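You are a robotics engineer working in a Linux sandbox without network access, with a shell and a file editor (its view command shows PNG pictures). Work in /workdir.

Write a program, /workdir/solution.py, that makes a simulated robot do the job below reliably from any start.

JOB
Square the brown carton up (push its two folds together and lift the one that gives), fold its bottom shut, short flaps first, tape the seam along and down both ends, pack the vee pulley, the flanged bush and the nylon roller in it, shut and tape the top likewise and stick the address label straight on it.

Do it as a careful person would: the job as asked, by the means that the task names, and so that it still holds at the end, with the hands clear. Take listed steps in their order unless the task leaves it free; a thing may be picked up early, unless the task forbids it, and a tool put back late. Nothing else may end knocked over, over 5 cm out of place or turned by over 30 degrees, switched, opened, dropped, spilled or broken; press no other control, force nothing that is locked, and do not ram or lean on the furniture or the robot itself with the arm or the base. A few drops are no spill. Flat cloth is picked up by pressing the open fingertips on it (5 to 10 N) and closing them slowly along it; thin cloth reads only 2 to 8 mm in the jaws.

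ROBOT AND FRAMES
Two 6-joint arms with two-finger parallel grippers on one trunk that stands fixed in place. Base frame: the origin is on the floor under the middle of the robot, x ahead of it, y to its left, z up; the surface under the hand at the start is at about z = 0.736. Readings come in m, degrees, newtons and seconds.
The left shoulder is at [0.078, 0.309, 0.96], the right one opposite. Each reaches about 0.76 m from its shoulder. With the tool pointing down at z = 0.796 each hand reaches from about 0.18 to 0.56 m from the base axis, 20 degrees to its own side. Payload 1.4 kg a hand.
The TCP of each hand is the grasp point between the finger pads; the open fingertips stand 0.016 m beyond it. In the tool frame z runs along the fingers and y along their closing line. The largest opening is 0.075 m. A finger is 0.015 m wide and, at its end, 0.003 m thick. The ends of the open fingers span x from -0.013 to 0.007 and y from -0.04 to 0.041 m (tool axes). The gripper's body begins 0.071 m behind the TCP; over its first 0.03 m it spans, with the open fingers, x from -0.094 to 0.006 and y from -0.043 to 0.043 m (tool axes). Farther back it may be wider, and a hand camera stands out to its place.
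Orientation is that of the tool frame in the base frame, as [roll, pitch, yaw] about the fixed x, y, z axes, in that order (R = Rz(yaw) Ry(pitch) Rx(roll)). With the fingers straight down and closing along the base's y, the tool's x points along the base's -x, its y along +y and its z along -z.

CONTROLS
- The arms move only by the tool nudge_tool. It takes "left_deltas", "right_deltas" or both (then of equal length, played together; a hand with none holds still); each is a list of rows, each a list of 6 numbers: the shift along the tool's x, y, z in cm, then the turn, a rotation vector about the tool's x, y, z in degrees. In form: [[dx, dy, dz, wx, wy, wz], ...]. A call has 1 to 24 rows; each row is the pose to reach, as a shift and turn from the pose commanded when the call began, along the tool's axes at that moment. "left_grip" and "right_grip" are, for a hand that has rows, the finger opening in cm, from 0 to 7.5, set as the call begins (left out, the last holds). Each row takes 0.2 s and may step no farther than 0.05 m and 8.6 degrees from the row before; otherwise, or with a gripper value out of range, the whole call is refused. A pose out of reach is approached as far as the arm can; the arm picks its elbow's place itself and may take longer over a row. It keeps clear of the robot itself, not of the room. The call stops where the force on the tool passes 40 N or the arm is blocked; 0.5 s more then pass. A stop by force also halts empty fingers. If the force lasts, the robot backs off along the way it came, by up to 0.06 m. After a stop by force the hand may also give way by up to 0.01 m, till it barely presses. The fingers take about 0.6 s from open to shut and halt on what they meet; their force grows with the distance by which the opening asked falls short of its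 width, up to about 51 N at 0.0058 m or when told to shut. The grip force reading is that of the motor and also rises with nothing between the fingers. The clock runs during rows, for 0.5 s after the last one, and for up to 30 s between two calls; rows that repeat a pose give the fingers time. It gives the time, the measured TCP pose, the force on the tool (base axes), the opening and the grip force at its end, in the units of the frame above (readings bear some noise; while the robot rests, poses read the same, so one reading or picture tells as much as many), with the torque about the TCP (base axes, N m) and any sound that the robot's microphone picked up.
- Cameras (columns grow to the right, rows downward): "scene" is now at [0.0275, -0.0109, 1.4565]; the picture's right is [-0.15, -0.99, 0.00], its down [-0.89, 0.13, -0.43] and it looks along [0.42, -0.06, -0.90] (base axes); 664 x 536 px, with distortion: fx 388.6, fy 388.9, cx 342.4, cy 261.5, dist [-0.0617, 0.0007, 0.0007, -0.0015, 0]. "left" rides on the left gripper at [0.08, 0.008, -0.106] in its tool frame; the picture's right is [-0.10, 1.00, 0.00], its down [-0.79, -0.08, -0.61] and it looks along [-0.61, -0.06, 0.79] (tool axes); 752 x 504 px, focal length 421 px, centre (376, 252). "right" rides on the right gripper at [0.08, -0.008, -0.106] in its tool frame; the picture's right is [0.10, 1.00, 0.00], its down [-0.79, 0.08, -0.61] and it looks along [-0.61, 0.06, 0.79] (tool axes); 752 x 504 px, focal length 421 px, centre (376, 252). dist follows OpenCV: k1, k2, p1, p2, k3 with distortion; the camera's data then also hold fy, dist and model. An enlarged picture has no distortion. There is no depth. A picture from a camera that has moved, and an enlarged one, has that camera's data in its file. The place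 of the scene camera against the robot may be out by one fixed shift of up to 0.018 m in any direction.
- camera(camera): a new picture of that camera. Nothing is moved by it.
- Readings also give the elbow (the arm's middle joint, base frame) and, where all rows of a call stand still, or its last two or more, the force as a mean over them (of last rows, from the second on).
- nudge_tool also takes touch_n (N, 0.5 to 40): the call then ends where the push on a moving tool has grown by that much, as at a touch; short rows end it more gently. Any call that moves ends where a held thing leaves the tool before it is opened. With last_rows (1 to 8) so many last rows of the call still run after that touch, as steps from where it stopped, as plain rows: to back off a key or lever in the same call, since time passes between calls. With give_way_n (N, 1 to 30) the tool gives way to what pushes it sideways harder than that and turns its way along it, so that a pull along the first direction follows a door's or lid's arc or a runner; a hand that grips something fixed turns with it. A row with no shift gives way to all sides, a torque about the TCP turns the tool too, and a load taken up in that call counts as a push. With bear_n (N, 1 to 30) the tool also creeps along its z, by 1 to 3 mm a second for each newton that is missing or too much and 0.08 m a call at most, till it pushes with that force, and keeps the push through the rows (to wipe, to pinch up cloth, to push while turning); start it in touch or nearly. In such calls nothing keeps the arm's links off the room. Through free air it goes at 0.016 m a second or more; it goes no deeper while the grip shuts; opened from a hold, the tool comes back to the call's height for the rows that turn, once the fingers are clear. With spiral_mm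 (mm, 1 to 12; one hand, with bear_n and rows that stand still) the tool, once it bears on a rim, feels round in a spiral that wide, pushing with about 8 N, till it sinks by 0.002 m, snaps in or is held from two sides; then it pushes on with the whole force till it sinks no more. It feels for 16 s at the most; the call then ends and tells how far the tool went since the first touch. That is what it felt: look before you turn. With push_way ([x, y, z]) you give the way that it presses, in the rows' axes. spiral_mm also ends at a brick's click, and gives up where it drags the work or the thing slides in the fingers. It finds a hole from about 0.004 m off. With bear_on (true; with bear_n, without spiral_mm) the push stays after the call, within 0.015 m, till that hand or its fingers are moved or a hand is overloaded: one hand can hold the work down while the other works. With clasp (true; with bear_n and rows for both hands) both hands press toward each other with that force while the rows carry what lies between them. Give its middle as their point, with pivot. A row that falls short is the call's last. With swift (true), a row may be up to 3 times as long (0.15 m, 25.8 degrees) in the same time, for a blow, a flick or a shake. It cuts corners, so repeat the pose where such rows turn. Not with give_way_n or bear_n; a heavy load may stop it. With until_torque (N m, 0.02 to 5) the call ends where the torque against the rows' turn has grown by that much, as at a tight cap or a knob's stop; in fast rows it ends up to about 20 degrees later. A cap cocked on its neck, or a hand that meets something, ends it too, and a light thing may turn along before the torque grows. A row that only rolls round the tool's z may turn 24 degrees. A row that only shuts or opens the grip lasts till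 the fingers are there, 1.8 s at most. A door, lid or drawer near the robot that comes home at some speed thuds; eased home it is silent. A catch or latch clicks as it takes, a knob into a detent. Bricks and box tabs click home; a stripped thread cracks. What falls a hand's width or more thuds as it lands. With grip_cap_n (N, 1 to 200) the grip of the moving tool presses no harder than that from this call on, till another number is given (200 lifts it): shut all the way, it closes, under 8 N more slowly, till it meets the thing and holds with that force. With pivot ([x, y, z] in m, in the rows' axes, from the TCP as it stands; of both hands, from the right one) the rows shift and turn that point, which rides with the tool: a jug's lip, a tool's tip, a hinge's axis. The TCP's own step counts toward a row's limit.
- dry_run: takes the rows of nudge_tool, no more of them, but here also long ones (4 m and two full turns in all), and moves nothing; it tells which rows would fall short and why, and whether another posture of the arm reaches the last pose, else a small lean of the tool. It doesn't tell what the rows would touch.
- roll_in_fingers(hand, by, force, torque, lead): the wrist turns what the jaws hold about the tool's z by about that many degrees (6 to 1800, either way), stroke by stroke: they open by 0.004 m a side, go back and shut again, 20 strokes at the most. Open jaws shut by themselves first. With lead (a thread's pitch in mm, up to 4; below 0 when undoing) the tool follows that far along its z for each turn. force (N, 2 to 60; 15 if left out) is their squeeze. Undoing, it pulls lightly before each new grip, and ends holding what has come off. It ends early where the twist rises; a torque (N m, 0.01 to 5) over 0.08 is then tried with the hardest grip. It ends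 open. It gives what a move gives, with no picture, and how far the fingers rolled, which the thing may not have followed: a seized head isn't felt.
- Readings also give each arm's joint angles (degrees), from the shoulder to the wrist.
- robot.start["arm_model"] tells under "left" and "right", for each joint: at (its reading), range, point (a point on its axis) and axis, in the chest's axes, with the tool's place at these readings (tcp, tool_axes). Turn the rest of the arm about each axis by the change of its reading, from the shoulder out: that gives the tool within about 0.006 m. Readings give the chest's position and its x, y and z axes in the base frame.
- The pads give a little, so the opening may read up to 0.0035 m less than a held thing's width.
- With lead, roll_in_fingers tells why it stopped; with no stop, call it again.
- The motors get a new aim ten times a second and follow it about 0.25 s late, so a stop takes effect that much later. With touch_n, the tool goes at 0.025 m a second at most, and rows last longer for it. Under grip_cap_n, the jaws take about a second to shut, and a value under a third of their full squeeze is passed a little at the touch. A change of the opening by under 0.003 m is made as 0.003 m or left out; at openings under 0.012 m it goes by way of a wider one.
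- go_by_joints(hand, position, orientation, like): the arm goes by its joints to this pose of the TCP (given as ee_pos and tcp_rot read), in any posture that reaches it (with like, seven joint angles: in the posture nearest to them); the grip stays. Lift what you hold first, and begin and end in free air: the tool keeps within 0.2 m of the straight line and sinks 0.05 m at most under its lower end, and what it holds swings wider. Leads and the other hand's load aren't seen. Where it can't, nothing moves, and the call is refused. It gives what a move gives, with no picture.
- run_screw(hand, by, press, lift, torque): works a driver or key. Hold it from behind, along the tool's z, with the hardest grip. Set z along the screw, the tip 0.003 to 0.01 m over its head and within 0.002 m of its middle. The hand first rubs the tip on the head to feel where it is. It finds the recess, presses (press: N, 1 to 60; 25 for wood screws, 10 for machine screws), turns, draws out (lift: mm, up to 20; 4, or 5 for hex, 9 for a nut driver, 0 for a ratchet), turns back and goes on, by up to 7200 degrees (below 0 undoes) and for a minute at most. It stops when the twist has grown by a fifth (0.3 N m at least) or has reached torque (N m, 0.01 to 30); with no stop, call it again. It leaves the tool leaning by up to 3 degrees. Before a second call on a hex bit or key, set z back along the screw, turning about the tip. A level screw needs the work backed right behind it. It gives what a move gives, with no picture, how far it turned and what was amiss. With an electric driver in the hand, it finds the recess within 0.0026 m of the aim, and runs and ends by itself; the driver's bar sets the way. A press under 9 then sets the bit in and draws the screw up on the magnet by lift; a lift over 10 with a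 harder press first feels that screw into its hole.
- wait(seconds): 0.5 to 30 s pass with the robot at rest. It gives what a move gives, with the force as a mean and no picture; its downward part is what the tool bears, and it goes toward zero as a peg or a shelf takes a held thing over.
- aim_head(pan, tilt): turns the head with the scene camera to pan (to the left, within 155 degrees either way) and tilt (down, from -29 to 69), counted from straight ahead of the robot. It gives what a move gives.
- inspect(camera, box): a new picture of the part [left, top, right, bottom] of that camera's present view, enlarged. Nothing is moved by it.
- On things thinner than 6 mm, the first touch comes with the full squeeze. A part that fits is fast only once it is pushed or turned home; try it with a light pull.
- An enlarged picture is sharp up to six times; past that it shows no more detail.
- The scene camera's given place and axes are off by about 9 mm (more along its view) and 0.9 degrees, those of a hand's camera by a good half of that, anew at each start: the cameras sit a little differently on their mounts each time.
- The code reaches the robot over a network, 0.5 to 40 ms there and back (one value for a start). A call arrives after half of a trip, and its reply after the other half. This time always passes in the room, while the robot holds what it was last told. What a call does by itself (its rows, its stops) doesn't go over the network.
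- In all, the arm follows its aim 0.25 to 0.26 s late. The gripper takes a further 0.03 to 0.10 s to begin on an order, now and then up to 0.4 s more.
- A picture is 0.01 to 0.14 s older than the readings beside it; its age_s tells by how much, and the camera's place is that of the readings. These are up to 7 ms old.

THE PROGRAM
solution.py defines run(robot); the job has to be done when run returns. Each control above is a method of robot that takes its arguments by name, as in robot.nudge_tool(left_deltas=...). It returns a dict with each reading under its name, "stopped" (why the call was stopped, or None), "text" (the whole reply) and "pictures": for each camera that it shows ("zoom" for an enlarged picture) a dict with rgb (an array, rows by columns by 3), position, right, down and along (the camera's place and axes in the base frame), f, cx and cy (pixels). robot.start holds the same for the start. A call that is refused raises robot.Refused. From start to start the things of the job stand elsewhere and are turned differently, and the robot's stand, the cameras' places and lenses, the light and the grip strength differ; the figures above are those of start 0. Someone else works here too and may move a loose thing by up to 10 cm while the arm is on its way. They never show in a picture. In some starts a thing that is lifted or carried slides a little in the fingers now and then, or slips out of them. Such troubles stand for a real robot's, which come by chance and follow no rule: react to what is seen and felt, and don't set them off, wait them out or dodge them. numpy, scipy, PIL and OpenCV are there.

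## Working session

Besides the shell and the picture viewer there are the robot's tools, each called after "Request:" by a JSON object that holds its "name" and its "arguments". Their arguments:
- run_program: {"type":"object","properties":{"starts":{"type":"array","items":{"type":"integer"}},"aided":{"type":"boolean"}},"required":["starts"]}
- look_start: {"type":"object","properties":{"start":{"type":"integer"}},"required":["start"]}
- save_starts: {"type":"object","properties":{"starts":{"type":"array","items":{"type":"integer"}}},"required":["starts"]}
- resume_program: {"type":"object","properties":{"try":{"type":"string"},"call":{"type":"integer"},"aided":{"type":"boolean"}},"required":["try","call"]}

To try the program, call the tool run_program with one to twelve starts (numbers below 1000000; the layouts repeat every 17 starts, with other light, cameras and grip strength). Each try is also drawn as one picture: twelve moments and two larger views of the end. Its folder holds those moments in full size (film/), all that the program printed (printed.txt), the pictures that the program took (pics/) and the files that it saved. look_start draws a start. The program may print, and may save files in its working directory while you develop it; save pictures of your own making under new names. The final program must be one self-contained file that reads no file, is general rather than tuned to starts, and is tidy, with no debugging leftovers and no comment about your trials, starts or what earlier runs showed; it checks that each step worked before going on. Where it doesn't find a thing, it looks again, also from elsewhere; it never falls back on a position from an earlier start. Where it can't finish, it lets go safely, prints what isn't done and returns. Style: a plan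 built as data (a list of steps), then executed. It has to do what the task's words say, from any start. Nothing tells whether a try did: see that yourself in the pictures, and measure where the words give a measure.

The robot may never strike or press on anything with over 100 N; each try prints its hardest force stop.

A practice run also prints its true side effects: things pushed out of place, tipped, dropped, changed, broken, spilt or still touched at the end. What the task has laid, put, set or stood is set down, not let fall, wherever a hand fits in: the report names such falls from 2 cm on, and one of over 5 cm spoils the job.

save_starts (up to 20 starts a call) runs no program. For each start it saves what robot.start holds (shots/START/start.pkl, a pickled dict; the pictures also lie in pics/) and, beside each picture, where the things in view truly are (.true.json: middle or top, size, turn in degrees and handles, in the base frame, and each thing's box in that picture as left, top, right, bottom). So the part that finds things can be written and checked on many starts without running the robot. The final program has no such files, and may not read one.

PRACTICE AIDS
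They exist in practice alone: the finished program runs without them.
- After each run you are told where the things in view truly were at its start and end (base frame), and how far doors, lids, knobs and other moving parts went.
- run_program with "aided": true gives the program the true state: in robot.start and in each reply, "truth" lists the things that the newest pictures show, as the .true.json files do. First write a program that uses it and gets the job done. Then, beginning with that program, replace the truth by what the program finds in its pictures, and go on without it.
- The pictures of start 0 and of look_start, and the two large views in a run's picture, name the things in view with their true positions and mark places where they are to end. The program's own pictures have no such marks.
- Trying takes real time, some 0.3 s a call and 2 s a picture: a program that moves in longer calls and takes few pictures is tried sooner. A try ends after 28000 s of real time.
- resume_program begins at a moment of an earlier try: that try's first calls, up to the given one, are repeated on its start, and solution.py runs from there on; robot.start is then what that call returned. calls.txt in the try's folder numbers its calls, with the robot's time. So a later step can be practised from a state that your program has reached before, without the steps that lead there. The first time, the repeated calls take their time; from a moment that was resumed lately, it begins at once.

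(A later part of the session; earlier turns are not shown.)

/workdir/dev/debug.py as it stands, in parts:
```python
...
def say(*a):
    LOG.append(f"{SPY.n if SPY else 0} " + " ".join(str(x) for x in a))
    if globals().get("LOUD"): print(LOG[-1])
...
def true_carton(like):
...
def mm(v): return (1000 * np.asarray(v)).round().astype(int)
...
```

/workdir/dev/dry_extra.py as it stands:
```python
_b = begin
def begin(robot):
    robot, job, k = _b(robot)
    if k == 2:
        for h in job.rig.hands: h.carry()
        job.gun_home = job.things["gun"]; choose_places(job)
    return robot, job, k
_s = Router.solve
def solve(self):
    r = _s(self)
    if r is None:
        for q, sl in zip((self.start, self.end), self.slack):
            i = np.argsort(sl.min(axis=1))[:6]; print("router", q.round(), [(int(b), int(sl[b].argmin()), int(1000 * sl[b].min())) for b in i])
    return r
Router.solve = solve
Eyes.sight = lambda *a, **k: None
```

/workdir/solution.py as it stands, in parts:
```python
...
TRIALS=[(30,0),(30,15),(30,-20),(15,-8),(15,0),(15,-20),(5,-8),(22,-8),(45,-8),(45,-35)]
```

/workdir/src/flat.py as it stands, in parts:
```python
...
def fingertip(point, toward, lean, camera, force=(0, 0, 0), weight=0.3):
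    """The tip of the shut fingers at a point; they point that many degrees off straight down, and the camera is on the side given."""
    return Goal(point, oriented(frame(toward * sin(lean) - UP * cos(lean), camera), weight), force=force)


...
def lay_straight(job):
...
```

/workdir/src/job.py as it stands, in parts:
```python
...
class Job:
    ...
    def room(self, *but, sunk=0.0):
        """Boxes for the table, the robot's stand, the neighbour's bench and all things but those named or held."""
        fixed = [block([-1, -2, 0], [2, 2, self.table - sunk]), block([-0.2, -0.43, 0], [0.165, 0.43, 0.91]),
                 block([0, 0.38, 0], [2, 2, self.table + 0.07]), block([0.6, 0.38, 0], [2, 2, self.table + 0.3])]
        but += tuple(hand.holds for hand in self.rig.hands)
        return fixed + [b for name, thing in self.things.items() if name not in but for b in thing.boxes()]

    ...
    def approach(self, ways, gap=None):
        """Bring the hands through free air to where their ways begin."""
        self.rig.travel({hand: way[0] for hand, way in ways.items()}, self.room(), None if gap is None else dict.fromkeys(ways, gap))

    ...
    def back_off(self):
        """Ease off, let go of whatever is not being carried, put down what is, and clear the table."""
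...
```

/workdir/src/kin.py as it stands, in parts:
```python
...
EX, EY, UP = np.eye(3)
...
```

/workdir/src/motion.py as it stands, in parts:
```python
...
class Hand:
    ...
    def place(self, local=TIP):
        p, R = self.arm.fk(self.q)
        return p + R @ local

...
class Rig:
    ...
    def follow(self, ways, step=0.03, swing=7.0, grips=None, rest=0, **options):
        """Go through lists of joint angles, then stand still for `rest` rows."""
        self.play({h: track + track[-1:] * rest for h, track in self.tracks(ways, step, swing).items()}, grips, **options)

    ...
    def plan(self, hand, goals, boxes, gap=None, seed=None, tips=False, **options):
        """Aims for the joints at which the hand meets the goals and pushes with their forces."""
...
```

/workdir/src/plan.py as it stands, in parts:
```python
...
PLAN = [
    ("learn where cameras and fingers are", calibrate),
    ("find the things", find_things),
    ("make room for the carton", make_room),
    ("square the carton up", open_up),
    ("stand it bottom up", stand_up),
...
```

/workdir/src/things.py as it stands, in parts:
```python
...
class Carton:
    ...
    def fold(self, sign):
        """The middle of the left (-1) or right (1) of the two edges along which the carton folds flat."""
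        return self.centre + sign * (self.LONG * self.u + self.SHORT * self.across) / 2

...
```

```bash
cd /workdir && cut -c1-210 runs/005_start0/printed.txt | head -22; tail -32 runs/005_start0/solution.py | cut -c1-200
```

```text
[3]  l p=[ 0.393 -0.038  0.873] err=[-2.4  4.5  3.1] rot=[ 0.6  0.  -0.1] F=[-5.6  2.6 -0.5] gap=0.0
[3]  r p=[ 0.288 -0.446  0.875] err=[ 0.4 -0.1  3.8] rot=[-0.7 -0.  -0.1] F=[-1.3  0.9  0.6] gap=0.0
[4]  l p=[ 0.4   -0.043  0.779] err=[ 4.5 -0.8  9.1] rot=[-0.  -0.9  0.1] F=[-0.6  0.3  1.5] gap=0.0
[4]  r p=[ 0.288 -0.448  0.776] err=[ 0.5 -2.4  4.5] rot=[-0.8 -0.1 -0.2] F=[0.  0.3 1.7] gap=0.0
[5]  l p=[ 0.4   -0.043  0.763] err=[ 4.6 -0.7  8.3] rot=[-0.  -0.9  0.1] F=[ 1.3 -0.8  1.1] gap=0.0
[5]  r p=[ 0.288 -0.448  0.762] err=[ 0.6 -2.4  5. ] rot=[-0.7 -0.  -0.1] F=[-0.3 -0.3  2. ] gap=0.0
[6]  l p=[ 0.4   -0.044  0.754] err=[ 5.1 -1.3  8.6] rot=[-0.2 -1.   0.1] F=[ 2.1 -1.7  0.4] gap=0.0
[6]  r p=[ 0.288 -0.448  0.754] err=[ 0.8 -2.9  7.3] rot=[-0.7 -0.  -0.1] F=[-1.6  0.7  6.9] gap=0.0
[7]  l p=[ 0.4   -0.044  0.752] err=[ 4.9 -1.7 16.6] rot=[-0.3 -0.8  0.1] F=[-0.3  0.8  3.8] gap=0.0
[7]  r p=[ 0.289 -0.448  0.754] err=[ 1.1 -2.7 17. ] rot=[-0.7 -0.  -0.1] F=[-3.1 -1.4 12.5] gap=0.0
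[9]  l p=[ 0.389 -0.064  0.754] err=[-0.2  3.   6.6] rot=[-0.1  0.1  0. ] F=[-0.6  1.6  0.7] gap=0.0
[9]  r p=[ 0.293 -0.437  0.754] err=[ -0.8 -15.8   2.2] rot=[-3.2  0.5  0.6] F=[ 0.9 -2.7 -1.3] gap=0.0
bbf=0 btf=0 bw=178 fbf=0 ftf=0 lbf=0 ltf=0 lw=2 c=[0.361, -0.171, 0.738] yaw=-105.0 tilt=0
[11] 0 l p=[ 0.389 -0.064  0.753] err=[-0.4  2.9  6.4] rot=[-0.1  0.1  0. ] F=[-3.4  1.9  2.4] gap=0.0
[11] 0 r p=[ 0.298 -0.427  0.753] err=[ -0.  -20.4   1.8] rot=[-3.9  0.3  0.5] F=[-0.6 -5.9  4.2] gap=0.0
bbf=0 btf=0 bw=178 fbf=0 ftf=0 lbf=0 ltf=0 lw=2 c=[0.361, -0.171, 0.738] yaw=-105.0 tilt=0
[13] 10 l p=[ 0.389 -0.063  0.753] err=[0.3 3.2 6. ] rot=[0.8 0.1 0.1] F=[0.4 0.6 0.7] gap=0.0
[13] 10 r p=[ 0.299 -0.415  0.77 ] err=[  0.7 -10.3  -5.4] rot=[-1.7 -0.1  0.5] F=[ 0.3 -3.8 -2.2] gap=0.0
bbf=0 btf=0 bw=178 fbf=0 ftf=0 lbf=0 ltf=0 lw=2 c=[0.361, -0.17, 0.742] yaw=-106.0 tilt=2
[15] 25 l p=[ 0.39  -0.063  0.752] err=[0.5 3.  5.8] rot=[0.3 0.8 0.5] F=[2.1 1.3 3. ] gap=0.0
[15] 25 r p=[ 0.299 -0.41   0.802] err=[ -2.1 -16.3  -6.9] rot=[-3.1 -0.   0.8] F=[ 0.7 -5.1 -1.9] gap=0.0
bbf=0 btf=0 bw=178 fbf=-0 ftf=0 lbf=0 ltf=0 lw=2 c=[0.361, -0.169, 0.752] yaw=-106.0 tilt=8
def run(robot):
    spy = Spy(robot, globals().get("BASE", 0))
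    try:
        main(spy)
    finally:
        spy.save()


def main(robot):
    rig = Rig(robot, robot.start); L, R = rig.left, rig.right
    T = robot.truth["brown carton"]
    c = np.array(T["centre"]); zt = T["foot_top_z"][0]; c[2] = zt
    u = turn(UP, T["yaw"])[:, 0]; w = np.cross(UP, u)
    rig.note(robot.aim_head(pan=-25, tilt=58))
    sv = shot(rig, "scene")
    def tip(P, R): return P - R[:, 2] * 0.016, R
    def lean(d, deg): return frame(d * np.sin(np.radians(deg)) - UP * np.cos(np.radians(deg)), -w)
    RL, RR = lean(u, 30), lean(-u, 15)
    A = c - 0.105 * u; B = c + 0.105 * u
    rig.swing({L: tip(A - 0.02 * u + 0.12 * UP, RL), R: tip(B + 0.175 * u + 0.12 * UP, RR)}, grips={L: 0, R: 0}); show(rig)
    rig.move({L: tip(A - 0.02 * u + 0.02 * UP, RL), R: tip(B + 0.175 * u + 0.02 * UP, RR)}); show(rig)
    for dz in (0.005, -0.005, -0.015):
        rig.move({L: tip(A - 0.02 * u + dz * UP, RL), R: tip(B + 0.175 * u + dz * UP, RR)}, step=0.005); show(rig)
    zoom(rig, "scene", sv, B - 0.03 * u + 0.05 * UP, 0.5)
    rig.move({L: tip(A + 0.005 * u - 0.003 * UP, RL), R: tip(B + 0.15 * u - 0.00 * UP, RR)}, step=0.005); show(rig)
    zoom(rig, "scene", sv, B - 0.03 * u + 0.05 * UP, 0.5); print(carton_state(rig))
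    for a in (0, 10, 25, 45, 70, 90):
        P = B + 0.135 * (u * np.cos(np.radians(a)) + UP * np.sin(np.radians(a)))
        rig.move({L: tip(A + 0.005 * u - 0.003 * UP, lean(u, 30 + a / 6)), R: tip(P, lean(-u, 15 - a / 6))}, step=0.008); show(rig, a)
        zoom(rig, "scene", sv, B - 0.03 * u + 0.05 * UP, 0.5); print(carton_state(rig))
```

```bash
cd /workdir && cut -c1-230 runs/006_start0/printed.txt | head -14; sed -n '/^def main/,$p' runs/006_start0/solution.py | cut -c1-200
```

```text
  [23] nudge_tool stopped=None {'the left wrist leant on something, up to 10 N': ''}
bbf=0 btf=0 bw=97 fbf=0 ftf=0 lbf=0 ltf=0 lw=83 rbf=-0 c=[0.359, -0.16, 0.738] yaw=-108.0 tilt=0
[24] 100 l p=[ 0.403 -0.054  0.747] err=[12.9  6.5  6.1] rot=[ 1.4 -2.1  1.4] F=[0.8 2.4 1.2] gap=0.0
[24] 100 r p=[ 0.332 -0.261  0.888] err=[ -8.1 -11.    2.8] rot=[-2.4  1.2  0.2] F=[ 0.1 -2.2  1.7] gap=0.0
bbf=0 btf=0 bw=86 fbf=0 ftf=0 lbf=0 ltf=0 lw=94 rbf=-0 c=[0.36, -0.161, 0.739] yaw=-108.0 tilt=1
released bbf=0 btf=0 bw=117 fbf=0 ftf=0 lbf=0 ltf=0 lw=63 rbf=-0 rw=63 c=[0.36, -0.166, 0.742] yaw=-106.0 tilt=2
  [27] wait stopped=None {'left_mean force': [0.61, 1.06, 0.93], 'right_mean force': [1.91, -0.36, -0.22]}
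10 s bbf=0 btf=0 bw=117 fbf=0 ftf=0 lbf=0 ltf=0 lw=63 rbf=-0 rw=63 c=[0.36, -0.166, 0.742] yaw=-106.0 tilt=2
[28] 115 l p=[ 0.401 -0.058  0.748] err=[10.4  3.3  6.7] rot=[ 1.  -2.3  0.9] F=[ 1.5  0.6 -0.4] gap=0.0
[28] 115 r p=[ 0.343 -0.225  0.875] err=[-5.6 -8.1  1. ] rot=[-1.3  0.7  0.4] F=[-3.5 -2.   1. ] gap=0.0
bbf=0 btf=0 bw=67 fbf=0 ftf=0 lbf=0 ltf=0 lw=113 rbf=-0 rw=113 c=[0.358, -0.165, 0.742] yaw=-107.0 tilt=0
released bbf=0 btf=0 bw=114 ftf=0 lbf=0 ltf=0 lw=66 rbf=-0 rtf=-0 rw=66 c=[0.359, -0.166, 0.738] yaw=-107.0 tilt=0
  [31] wait stopped=None {'left_mean force': [0.64, 0.95, 0.96], 'right_mean force': [2.12, -0.22, 0.1]}
10 s bbf=0 btf=0 bw=114 ftf=0 lbf=0 ltf=0 lw=66 rbf=-0 rtf=-0 rw=66 c=[0.359, -0.166, 0.738] yaw=-107.0 tilt=0
def main(robot):
    rig = Rig(robot, robot.start); L, R = rig.left, rig.right
    c = np.array([0.361,-0.171,0.736]); u = turn(UP, -105)[:, 0]; w = np.cross(UP, u)
    def tip(P, R): return P - R[:, 2] * 0.016, R
    def lean(d, deg): return frame(d * np.sin(np.radians(deg)) - UP * np.cos(np.radians(deg)), -w)
    A = c - 0.105 * u; B = c + 0.105 * u
    def arc(a, r=0.135): return B + r * (u * np.cos(np.radians(a)) + UP * np.sin(np.radians(a)))
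    L.aim = tip(A + 0.005 * u - 0.003 * UP, lean(u, 45)); R.aim = tip(arc(90), lean(-u, 0))
    sv = shot(rig, "scene")
    rig.move({L: tip(A + 0.005 * u - 0.003 * UP, lean(u, 60))}, step=0.008, swing=3); print(carton_state(rig))
    for a in (100, 115, 130):
        rig.move({R: tip(arc(a), lean(-u, 0))}, step=0.008); show(rig, a); print(carton_state(rig))
        zoom(rig, "scene", sv, B - 0.08 * u + 0.05 * UP, 0.5)
        rig.move({R: tip(arc(65, 0.145), lean(-u, 0))}, step=0.008); print("released", carton_state(rig))
        rig.note(robot.wait(seconds=10)); print("10 s", carton_state(rig))
    zoom(rig, "scene", sv, B - 0.08 * u + 0.05 * UP, 0.5)
```

```bash
cd /workdir && cat > dev/t_open.py <<'E'
def t_open(job):
    rig, (left, right) = job.rig, job.rig.hands
    for la, ra, hl, hr in TRIALS:
        lay_straight(job); flat = job.carton
        u, near = flat.u, flat.fold(-1) * [1, 1, 0] + job.table * UP
        def G(h, along, height, push=0.0, press=0.0):
            return fingertip(near + (0.18 - h.side * (0.18 + along)) * u + height * UP, u, la if h is left else ra, flat.n, h.side * push * u - press * UP, 1)
        def go(l, r, **k):
            rig.follow({h: rig.plan(h, [G(h, *a)], job.room("carton", sunk=0.01), gap=0, seed=h.q) for h, a in ((left, l), (right, r))}, step=0.012, **k)
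        try:
            job.approach({h: rig.plan(h, [G(h, 0.018, 0.04)], job.room("carton"), gap=0) for h in rig.hands}, 0)
            go((0.018, 0, 0, 2), (0.018, 0, 0, 2))
            z0 = np.array([h.place()[2] - job.table for h in rig.hands]); want = z0 + [hl / 1000, hr / 1000]; z = want.copy(); errs = []
            for along, push in ((0.018, 0), (0.012, 0), (0.008, 0), (0.005, 0), (0.002, 0), (0.002, 1.5), (0.002, 4)):
                go((along, z[0], push), (along, z[1], push)); e = want - [h.place()[2] - job.table for h in rig.hands]; z += 0.7 * e * (push == 0); errs.append(mm(e).tolist())
            go((0.002, z[0], 4, 1), (0.002, z[1] + 0.015, 4, -1)); out = []
            c = true_carton(flat); rel = [round(1000 * (h.place()[2] - job.table - z00 - (c.fold(-h.side)[2] - 0.7362)), 1) for h, z00 in zip(rig.hands, z0)]
            d = mm(np.linalg.norm(left.place() - right.place()))
            for push in (8, 11, 14, 17, 20, 23, 26):
                if np.linalg.norm(left.place() - right.place()) < 0.33: break
                go((0.002, z[0], push, 1 + 0.05 * push), (0.002, z[1] + 0.015, push, 0.05 * push - 0.5), rest=1); c = true_carton(flat); out.append(c.skew)
                if c.skew > 4: break
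            say("TRIAL", la, ra, hl, hr, "z0", mm(z0), "errs", [e[1] for e in errs], "rel", *rel, "d", d, "push", push, out[-2:])
            go((0.002, z[0], 4, 1), (0.002, z[1] + 0.015, 4, -1)); go((0.002, z[0], 2), (0.002, z[1], 2)); go((0.02, 0.01), (0.02, 0.01)); go((0.02, 0.05), (0.02, 0.05))
        except Failed as e: say("TRIAL", la, ra, e); job.back_off()
PLAN[3] = ("t", t_open); UNTIL = 4
E
python3 dev/build.py 64_0:3 +t_open "TRIALS=[(30,-30,0,0),(30,-30,0,3),(30,-30,0,5),(30,-30,0,7),(20,-20,0,4),(20,-20,1,6),(37,-37,0,4),(37,-37,0,6),(30,-30,2,5)]"
```

```text
resume 064_start0 call 126
```

Request:
{"name": "resume_program", "arguments": {"try": "064_start0", "call": 126, "aided": true}}

```text
start 0: the program ran to its end; ended at 487 s after 242 calls; force stops 0; side effects: none; picture: runs/066_start0/film.png
truly, at the start (base frame, m): brown carton middle [0.361, -0.171, 0.738], turned -105.0 degrees; vee pulley middle [0.318, 0.02, 0.75], turned -1.0 degrees; brown carton inside top [0.32, -0.159, 0.814], turned -105.0 degrees; flanged bush middle [0.392, 0.043, 0.751], turned -118.0 degrees; nylon roller middle [0.286, 0.132, 0.752], turned 162.0 degrees; address label middle [0.454, 0.148, 0.811], turned -85.0 degrees; brown carton left bottom flap middle [0.289, -0.12, 0.744], turned to 0.0 degrees (shut 90.0, open 0.0); brown carton front bottom flap middle [0.278, -0.148, 0.738], turned to 0.0 degrees (shut 90.0, open 0.0); brown carton left wall middle [0.369, -0.142, 0.744], turned to 2.0 degrees (shut 90.0, open 0.0); top nut middle [0.36, 0.481, 0.743], turned 87.0 degrees; brown carton back bottom flap middle [0.238, -0.292, 0.747], turned to 0.0 degrees (shut 90.0, open 0.0); brown carton back wall middle [0.321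, -0.315, 0.747], turned to 178.0 degrees (shut 90.0, open 0.0); die spring middle [0.463, 0.437, 0.761], turned -93.0 degrees; brown carton left top flap middle [0.448, -0.164, 0.744], turned to 0.0 degrees (shut 90.0, open 0.0); brown carton front top flap middle [0.444, -0.194, 0.738], turned to 0.0 degrees (shut 90.0, open 0.0); brown carton back top flap middle [0.404, -0.338, 0.747], turned to 0.0 degrees (shut 90.0, open 0.0)
truly, at the end (base frame, m): brown carton middle [0.433, -0.137, 0.738], turned -92.0 degrees; brown carton inside top [0.391, -0.135, 0.814], turned -92.0 degrees; flanged bush middle [0.437, 0.271, 0.751], turned -114.0 degrees; nylon roller middle [0.286, 0.132, 0.752], turned 162.0 degrees; address label middle [0.454, 0.148, 0.811], turned -85.0 degrees; brown carton right wall middle [0.426, -0.317, 0.74], turned to 2.0 degrees (shut 90.0, open 0.0); brown carton left wall middle [0.434, -0.107, 0.744], turned to 2.0 degrees (shut 90.0, open 0.0); brown carton back wall middle [0.427, -0.287, 0.747], turned to 178.0 degrees (shut 90.0, open 0.0); brown carton right bottom flap middle [0.343, -0.314, 0.74], turned to -0.0 degrees (shut 90.0, open 0.0); red tape gun middle [0.387, -0.553, 0.765], turned 0.0 degrees; brown carton left bottom flap middle [0.352, -0.104, 0.744], turned to 0.0 degrees (shut 90.0, open 0.0); brown carton left top flap middle [0.516, -0.11, 0.744], turned to 0.0 degrees (shut 90.0, open 0.0); brown carton back bottom flap middle [0.341, -0.283, 0.747], turned to 0.2 degrees (shut 90.0, open 0.0); brown carton back top flap middle [0.513, -0.29, 0.747], turned to 0.2 degrees (shut 90.0, open 0.0); label feeder middle [0.487, 0.151, 0.773], turned -85.0 degrees; brown carton front bottom flap middle [0.347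, -0.134, 0.738], turned to 0.0 degrees (shut 90.0, open 0.0)
truly, parts that move: brown carton left bottom flap turns from 90 (shut) to 0 (open) degrees: 0 at the start, 0 to 0 on the way, 0 at the end; brown carton front bottom flap turns from 90 (shut) to 0 (open) degrees: 0 at the start, 0 to 0.1 on the way, 0 at the end; brown carton left wall turns from 90 (shut) to 0 (open) degrees: 2 at the start, 2 to 9.2 on the way, 2 at the end; brown carton back bottom flap turns from 90 (shut) to 0 (open) degrees: 0 at the start, 0 to 0.2 on the way, 0.2 at the end; brown carton back wall turns from 90 (shut) to 0 (open) degrees: 178 at the start, 170.8 to 178 on the way, 178 at the end; brown carton left top flap turns from 90 (shut) to 0 (open) degrees: 0 at the start, 0 to 0 on the way, 0 at the end; brown carton front top flap turns from 90 (shut) to 0 (open) degrees: 0 at the start, 0 to 0 on the way, 0 at the end; brown carton back top flap turns from 90 (shut) to 0 (open) degrees: 0 at the start, 0 to 0.2 on the way, 0.2 at the end
```

```bash
cd /workdir && grep "TRIAL\|FAILED" runs/066_start0/say.txt
```

```text
156 TRIAL 30 -30 0 0 z0 [ 0 -1] errs [-1, -2, -1, -1, 0, -1, -1] rel -2.6 -7.3 d 363 push 26 [2.0, 2.0]
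183 TRIAL 30 -30 0 3 z0 [ 0 -1] errs [-1, -1, 2, 2, 2, 1, 0] rel -2.2 -6.7 d 362 push 26 [2.0, 2.0]
210 TRIAL 30 -30 0 5 z0 [ 0 -1] errs [0, 1, 2, 1, 1, 0, -1] rel -2.0 -5.3 d 363 push 26 [2.0, 9.2]
232 TRIAL 30 -30 0 7 z0 [ 0 -1] errs [0, 0, 2, 2, 1, -1, -1] rel -2.2 -0.0 d 363 push 11 [2.1, 7.9]
259 TRIAL 20 -20 0 4 z0 [ 1 -2] errs [1, 2, 1, 1, 0, 0, -1] rel -3.0 -4.5 d 362 push 26 [2.0, 2.0]
282 TRIAL 20 -20 1 6 z0 [ 1 -1] errs [3, 0, 0, 0, 1, 0, 0] rel -1.7 -2.0 d 363 push 17 [2.0, 8.7]
308 TRIAL 37 -37 0 4 z0 [ 1 -1] errs [-1, -2, 0, 1, 2, 2, 3] rel -3.9 -5.8 d 363 push 26 [2.0, 2.0]
335 TRIAL 37 -37 0 6 z0 [ 1 -1] errs [0, -2, 1, 0, 2, 3, 2] rel -2.6 -4.2 d 364 push 26 [2.0, 7.7]
362 TRIAL 30 -30 2 5 z0 [ 1 -1] errs [-1, 3, 3, 0, 0, 0, 0] rel -1.0 -3.2 d 363 push 26 [2.0, 2.0]
```

```bash
cd /workdir
python3 dev/dry.py 64_0:11 | cut -c1-400 | head -5; sed -n '/== 13/,$p' runs/064_start2/say.txt | cut -c1-150 | head -50; sed -n '/== 2/,$p' runs/064_start5/say.txt | cut -c1-150 | tail -12
```

```text
router [-25. -10. 100.  59.  90.   0.] [(39, 1, 127), (28, 1, 173), (40, 1, 187), (0, 1, 207), (29, 1, 208), (1, 1, 208)]
router [ 24.  38. 125. -54.  41.  -4.] [(29, 28, 5), (28, 28, 5), (1, 12, 28), (0, 12, 31), (3, 12, 34), (30, 28, 35)]
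router [-25. -10. 100.  59.  90.   0.] [(39, 1, 127), (28, 1, 173), (40, 1, 187), (0, 1, 207), (29, 1, 208), (1, 1, 208)]
router [ 24.  38. 125. -54.  41.  -4.] [(29, 28, 5), (28, 28, 5), (1, 12, 28), (0, 12, 31), (3, 12, 34), (30, 28, 35)]
router [-25. -10. 100.  59.  90.   0.] [(39, 1, 127), (28, 1, 173), (40, 1, 187), (0, 1, 207), (29, 1, 208), (1, 1, 208)]
349 == 13 pack the vee pulley t=721
351 see vee pulley a=0.99 s=1.00 [0.343 0.303 0.742] 0 err [-1  0] 0.0
351 plan left in facing: miss 1 depth -0 off 38
351 plan left in facing: miss 1 depth -0 off 38
354 see vee pulley a=0.96 s=1.00 [0.342 0.299 0.742] 0 err [-2 -4] 0.0
354 plan left in facing: miss 1 depth -0 off 38
355 ! nudge_tool stopped=stopped in row 11 (left hand): the force on the tool passed its limit at 40 N (the reading {}
355 at failure [ 0.449 -0.073  0.792] az=-34 nz=0 th=92 [  0   0   1 -59] gaps 75 75 lag [0 0 0] [-1 -1  1]
356 FAILED an arm was stopped <- pack pick follow play
359 ! nudge_tool stopped=None {'left hand out of reach, approached as far as the arm can': "row 3 (row 3: the arm would meet the robot's body; short b
360 at failure [ 0.449 -0.073  0.792] az=-34 nz=0 th=92 [  0   0   1 -59] gaps 75 75 lag [0 0 0] [-10   1  91]
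361 FAILED an arm fell short <- back_off follow play
364 ! nudge_tool stopped=None {'left hand out of reach, approached as far as the arm can': "row 1 (row 1: the arm would meet the robot's body; short b
365 at failure [ 0.449 -0.073  0.792] az=-34 nz=0 th=92 [  0   0   1 -59] gaps 75 75 lag [0 0 0] [-10   1  91]
366 FAILED an arm fell short <- back_off follow play
368 see vee pulley a=0.62 s=1.00 [0.326 0.202 0.742] 0 err [ -18 -101] 0.0
368 plan left in facing: miss 1 depth -1 off 32
368 plan left in facing: miss 1 depth -1 off 32
371 see vee pulley a=0.50 s=1.00 [0.34  0.301 0.742] 0 err [-4 -2] 0.0
371 at failure [ 0.449 -0.073  0.792] az=-34 nz=0 th=92 [  0   0   1 -59] gaps 75 75 lag [ 0 -1  0] [-10   1  91]
372 FAILED the vee pulley is not to be seen <- pack pick see_part
379 see vee pulley a=0.99 s=1.00 [0.343 0.303 0.742] 0 err [-1  0] 0.0
379 plan left in facing: miss 1 depth -0 off 38
379 plan left in facing: miss 1 depth -0 off 38
382 see vee pulley a=0.95 s=1.00 [0.342 0.299 0.742] 0 err [-2 -4] 0.0
382 plan left in facing: miss 1 depth -0 off 38
384 gap 0.0531
385 plan left in pack: miss 3 depth 3 off 0
387 vee pulley [0.502, -0.112, 0.767] tilt 1 [ 67  -2 -25]
388 vee pulley [0.502, -0.112, 0.763] tilt 0 [ 67  -2 -29]
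392 see vee pulley a=0.98 s=1.00 [ 0.491 -0.117  0.749] 0 err [-10  -5] 0.0
394 see carton a=0.95 s=0.99 [ 0.438 -0.075  0.791] az=-36 nz=0 th=92 [  1   0   2 -61] err [-9 -3 -1] -1.4 th -1 fl [ 1  0  1 -2]
394 == 14 pack the flanged bush t=775
396 see flanged bush a=0.93 s=1.00 [0.53  0.152 0.742] 0 err [-2 -4] -0.0
400 see flanged bush a=0.79 s=1.00 [0.529 0.149 0.742] 0 err [-3 -7] -0.0
402 gap 0.0314
405 flanged bush [0.452, -0.076, 0.761] tilt 0 [  7   0 -31]
406 flanged bush [0.451, -0.076, 0.761] tilt 0 [  6  -1 -31]
410 see flanged bush a=0.90 s=1.00 [ 0.44  -0.08   0.749] 0 err [-11  -4] 0.0
412 see carton a=0.95 s=0.99 [ 0.438 -0.074  0.791] az=-36 nz=0 th=92 [  1   0   1 -61] err [-9 -3 -1] -1.4 th -1 fl [ 1  0  1 -2]
412 == 15 pack the nylon roller t=804
414 see nylon roller a=0.99 s=1.00 [0.325 0.202 0.742] 0 err [-3  0] 0.0
418 see nylon roller a=0.96 s=1.00 [0.325 0.199 0.742] 0 err [-3 -3] 0.0
420 gap 0.0433
423 nylon roller [0.408, -0.045, 0.768] tilt 0 [-47   0 -24]
424 nylon roller [0.408, -0.045, 0.765] tilt 0 [-47   0 -27]
428 see nylon roller a=0.99 s=1.00 [ 0.399 -0.048  0.749] 0 err [-9 -3] -0.0
430 see carton a=0.95 s=0.99 [ 0.438 -0.074  0.791] az=-36 nz=0 th=92 [  1   0   1 -61] err [-9 -3 -1] -1.4 th -1 fl [ 1  0  1 -2]
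430 == 16 fold the top's short flaps t=831
433 at failure [0.472 0.021 0.792] az=-16 nz=0 th=92 [  4   0   1 -59] gaps 57 0 lag [2 0 1] [38 -8 67]
146 FAILED the vee pulley is not to be seen <- make_room put_aside pick see_part
152 see flanged bush a=0.87 s=1.00 [0.302 0.164 0.734] 0 err [ 9 -4] -0.0
154 see nylon roller a=0.98 s=1.00 [0.364 0.306 0.734] 0 err [15 -5] -0.0
156 see vee pulley a=0.98 s=1.00 [ 0.608 -0.105  0.734] 0 err [ -2 -19] 0.0
156 plan left in facing: miss 0 depth -10 off 16
156 plan left in facing: miss 1 depth -2 off 19
156 plan left in facing: miss 0 depth -6 off 20
156 plan left in facing: miss 2 depth 1 off 31
156 plan left in facing: miss 1 depth -1 off 33
159 see vee pulley a=0.57 s=1.00 [ 0.604 -0.106  0.734] 0 err [ -6 -20] 0.0
159 at failure [ 0.378 -0.222  0.742] az=-80 nz=90 th=2 [0 0 0 0] gaps 75 75 lag [ 0  0 -2] [ 2 -2 -1]
160 FAILED the vee pulley is not to be seen <- make_room put_aside pick see_part
```

```bash
cd /workdir && wc -l src/*.py && cat src/flat.py && cat dev/t_open.py
```

```text
  124 src/cam.py
  168 src/eyes.py
  179 src/flaps.py
  137 src/flat.py
  134 src/job.py
  393 src/kin.py
   45 src/label.py
  206 src/motion.py
  109 src/pack.py
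   56 src/plan.py
  106 src/survey.py
  144 src/tape.py
  170 src/things.py
   40 src/turn.py
 2011 total
# ---------------------------------------------------------------- squaring the carton up


def fingertip(point, toward, lean, camera, force=(0, 0, 0), weight=0.3):
    """The tip of the shut fingers at a point; they point that many degrees off straight down, and the camera is on the side given."""
    return Goal(point, oriented(frame(toward * sin(lean) - UP * cos(lean), camera), weight), force=force)


def dragged(carton, goal, share):
    centre, axes = blend((carton.centre, carton.axes), (goal.centre, goal.axes), share)
    return carton.but(centre=centre, axes=axes)


def drag(job):
    """Press a fingertip of each hand on the flat carton and slide it toward its place."""
    rig, carton = job.rig, job.carton

    def way(hand):
        spot = [-0.02 - 0.11 * hand.side, 0.004, 0.03]
        points = [c.centre + c.axes @ spot for c in (dragged(carton, job.flat, share) for share in np.linspace(0, 1, 4))]
        pull = 3.5 * unit(points[-1] - points[0] + 1e-6)
        stages = [(points[0] + 0.05 * UP, 0 * UP), (points[0], -4 * UP)] + [(point, pull - 4 * UP) for point in points[1:]]
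        stages += [(points[-1], 0 * UP), (points[-1] + 0.05 * UP, 0 * UP)]
        outward = heading(azimuth(points[1] - hand.arm.point[0]))
        return rig.plan(hand, [fingertip(point, outward, 20, -outward, force, 0.1) for point, force in stages], job.room("carton"), gap=0)

    ways = {hand: way(hand) for hand in rig.hands}
    job.approach(ways, 0)
    rig.follow(legs(ways, 1), step=0.012)
    job.carton = job.flat


def lay_straight(job):
    for _ in range(5):
        job.park()
        carton = find_flat_carton(job)
        if max(np.linalg.norm(carton.fold(sign) - job.flat.fold(sign)) for sign in (-1, 1)) < 0.03:
            return
        drag(job)
    raise Failed("the flat carton does not slide")


def open_up(job):
    """Push the two folds together, lift the right one, which gives, and bend the carton past square."""
    rig, (left, right) = job.rig, job.rig.hands
    lay_straight(job)
    flat = job.carton
    u, near = flat.u, flat.fold(-1) * [1, 1, 0] + job.table * UP

    def low(along, height, lean=30, push=0.0, press=0.0):
        return fingertip(near + along * u + height * UP, u, lean, flat.n, push * u - press * UP)

    def high(along, height, push=0.0, press=0.0):
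        return fingertip(near + (Carton.LONG + Carton.SHORT + along) * u + height * UP, u, 0, flat.n, -push * u - press * UP)

    def arc(angle, push, lean=35, off=0.0):
        wall = u * cos(angle) + UP * sin(angle)
        fold = near + (Carton.LONG + 0.006 + off) * u + Carton.SHORT * wall - 0.006 * UP
        foot = low(-0.003 - off, np.interp(lean, [35, 55], [0.002, 0.012]), lean, max(0, push * cos(angle)))
        return foot, fingertip(fold, u, max(0, angle - 90) / 2, flat.n, -push * wall)

    stages = [(low(-0.02, 0.045), high(0.02, 0.045)), (low(-0.02, 0.002, press=1), high(0.02, 0.002, press=1)),
              (low(-0.003, 0.002, push=4, press=1.5), high(0.006, 0.002, 4, 1)), (low(-0.003, 0.002, push=4, press=1.5), high(0.004, 0.03, 4, -1))]
    stages += [(low(-0.003, 0.002, push=push, press=3 - 0.08 * push), high(0.004, 0.03, push, 0.1 * push - 0.5)) for push in (22, 26, 30)]
    stages += [arc(25, 14), arc(45, 7), arc(65, 3, 45), arc(90, 2, 55), arc(105, 2, 55), arc(120, 2, 55)]
    stages += [arc(90, 0, 55), arc(60, 0, 55), arc(50, 0, 55, 0.025)]
    ways = {hand: rig.plan(hand, goals, job.room("carton"), gap=0) for hand, goals in zip(rig.hands, zip(*stages))}
    job.approach(ways, 0)
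    rig.follow(legs(ways, 1, 4), step=0.012)
    st(job, "lifted")  #D
    for leg in (4, 5, 6):
        rig.follow(legs(ways, leg, leg + 1), step=0.015, rest=2)
        st(job, f"pushed {mm(right.place() - left.place())}")  #D
    rig.follow(legs(ways, 7, 9), step=0.012)
    st(job, f"45 {mm(right.place() - left.place())}")  #D
    if np.linalg.norm(right.place() - left.place()) > Carton.LONG + Carton.SHORT - 0.003:
        rig.follow({hand: way[[3, 2, 1, 0]] for hand, way in ways.items()}, step=0.012)
        raise Failed("the fold does not give")
    rig.follow(legs(ways, 9, 13), step=0.012)
    st(job, "over", True)  #D
    rig.wait(10)
    rig.follow(legs(ways, 13), step=0.012)
    opened = flat.but(skew=55)
    job.carton = opened.but(centre=opened.centre + near - opened.fold(-1)).resting(job.table)
    job.park()
    if job.see_carton().skew < 35:
        raise Failed("the carton has fallen flat again")


def stand_up(job):
    """Take the lying carton by its upper bottom flap and stand it bottom up."""
    rig, right = job.rig, job.rig.right
    lying = job.carton
    standing = lying.but(centre=job.upright.centre - 0.02 * EY, axes=turn(UP, -8) @ job.upright.axes).resting(job.table)
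    start, end = (carton.flap(BACK, 0)[0] - 0.04 * carton.u for carton in (lying, standing))

    def at(share, rise, lean, angle, back=0.0):
        u = unit(lying.u + share * (standing.u - lying.u))
        tool, flap = (frame(cross(UP, u) * cos(a) - UP * sin(a), u) for a in (lean, angle))
        return Goal(start + share * (end - start) + rise * UP - 0.066 * flap[:, 2] - back * tool[:, 2], oriented(tool, 0.4), local=TCP)

    goals = [at(0, 0, 35, 0, 0.05), at(0, 0, 35, 0), at(0, 0, 35, 25), at(0, 0.05, 60, 60), at(0.7, 0.05, 85, 85), at(1, 0.03, 95, 95), at(1, 0, 90, 90)]
    way = rig.plan(right, goals, job.room("carton"), gap=0.03)
    job.approach({right: way}, 0.06)
    rig.follow({right: way[1:2]}, step=0.015)
    rig.follow({right: way[2:3]}, step=0.008, grips={right: 0}, rest=3, grip_cap_n=200)
    st(job, "pinched", True)  #D
    check_pinch(job, [right])
    rig.follow({right: way[3:6]}, step=0.015, swing=5)
    st(job, "turned")  #D
    rig.follow({right: way[6:]}, step=0.01)
    job.carton = standing
    job.let_go([right])
    job.park()
    job.see_carton()


def set_square(job):
    """Bend the standing carton past square so that it stays square, and put it at the work place."""
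    rig, goal = job.rig, job.upright

    def carry(*stages):
        cartons = [goal.but(centre=at + rise * UP, axes=turn(UP, seam), skew=skew) for at, rise, seam, skew in stages]
        rig.follow({h: rig.plan(h, [short_pinch(c, h) for c in cartons], job.room("carton"), seed=h.q) for h in rig.hands}, step=0.015, swing=5)

    carton, seam = job.carton, azimuth(goal.u)
    pinch_shorts(job, rig.hands)
    st(job, "pinched")  #D
    carry((carton.centre, 0.015, azimuth(carton.u), carton.skew + 10), (goal.centre, 0.015, seam - 15, 100), (goal.centre, 0.015, seam - 35, 140))
    st(job, "over", True)  #D
    rig.wait(20)
    carry((goal.centre, 0.015, seam - 15, 110), (goal.centre, -0.004, seam, 90))
    job.carton = goal
    job.let_go(rig.hands)
    job.park()
    if abs(job.see_carton().skew - 90) > 12:
        raise Failed("the carton does not stay square")
def t_open(job):
    rig, (left, right) = job.rig, job.rig.hands
    for la, ra, hl, hr in TRIALS:
        lay_straight(job); flat = job.carton
        u, near = flat.u, flat.fold(-1) * [1, 1, 0] + job.table * UP
        def G(h, along, height, push=0.0, press=0.0):
            return fingertip(near + (0.18 - h.side * (0.18 + along)) * u + height * UP, u, la if h is left else ra, flat.n, h.side * push * u - press * UP, 1)
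        def go(l, r, **k):
            rig.follow({h: rig.plan(h, [G(h, *a)], job.room("carton", sunk=0.01), gap=0, seed=h.q) for h, a in ((left, l), (right, r))}, step=0.012, **k)
        try:
            job.approach({h: rig.plan(h, [G(h, 0.018, 0.04)], job.room("carton"), gap=0) for h in rig.hands}, 0)
            go((0.018, 0, 0, 2), (0.018, 0, 0, 2))
            z0 = np.array([h.place()[2] - job.table for h in rig.hands]); want = z0 + [hl / 1000, hr / 1000]; z = want.copy(); errs = []
            for along, push in ((0.018, 0), (0.012, 0), (0.008, 0), (0.005, 0), (0.002, 0), (0.002, 1.5), (0.002, 4)):
                go((along, z[0], push), (along, z[1], push)); e = want - [h.place()[2] - job.table for h in rig.hands]; z += 0.7 * e * (push == 0); errs.append(mm(e).tolist())
            go((0.002, z[0], 4, 1), (0.002, z[1] + 0.015, 4, -1)); out = []
            c = true_carton(flat); rel = [round(1000 * (h.place()[2] - job.table - z00 - (c.fold(-h.side)[2] - 0.7362)), 1) for h, z00 in zip(rig.hands, z0)]
            d = mm(np.linalg.norm(left.place() - right.place()))
            for push in (8, 11, 14, 17, 20, 23, 26):
                if np.linalg.norm(left.place() - right.place()) < 0.33: break
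                go((0.002, z[0], push, 1 + 0.05 * push), (0.002, z[1] + 0.015, push, 0.05 * push - 0.5), rest=1); c = true_carton(flat); out.append(c.skew)
                if c.skew > 4: break
            say("TRIAL", la, ra, hl, hr, "z0", mm(z0), "errs", [e[1] for e in errs], "rel", *rel, "d", d, "push", push, out[-2:])
            go((0.002, z[0], 4, 1), (0.002, z[1] + 0.015, 4, -1)); go((0.002, z[0], 2), (0.002, z[1], 2)); go((0.02, 0.01), (0.02, 0.01)); go((0.02, 0.05), (0.02, 0.05))
        except Failed as e: say("TRIAL", la, ra, e); job.back_off()
PLAN[3] = ("t", t_open); UNTIL = 4
```

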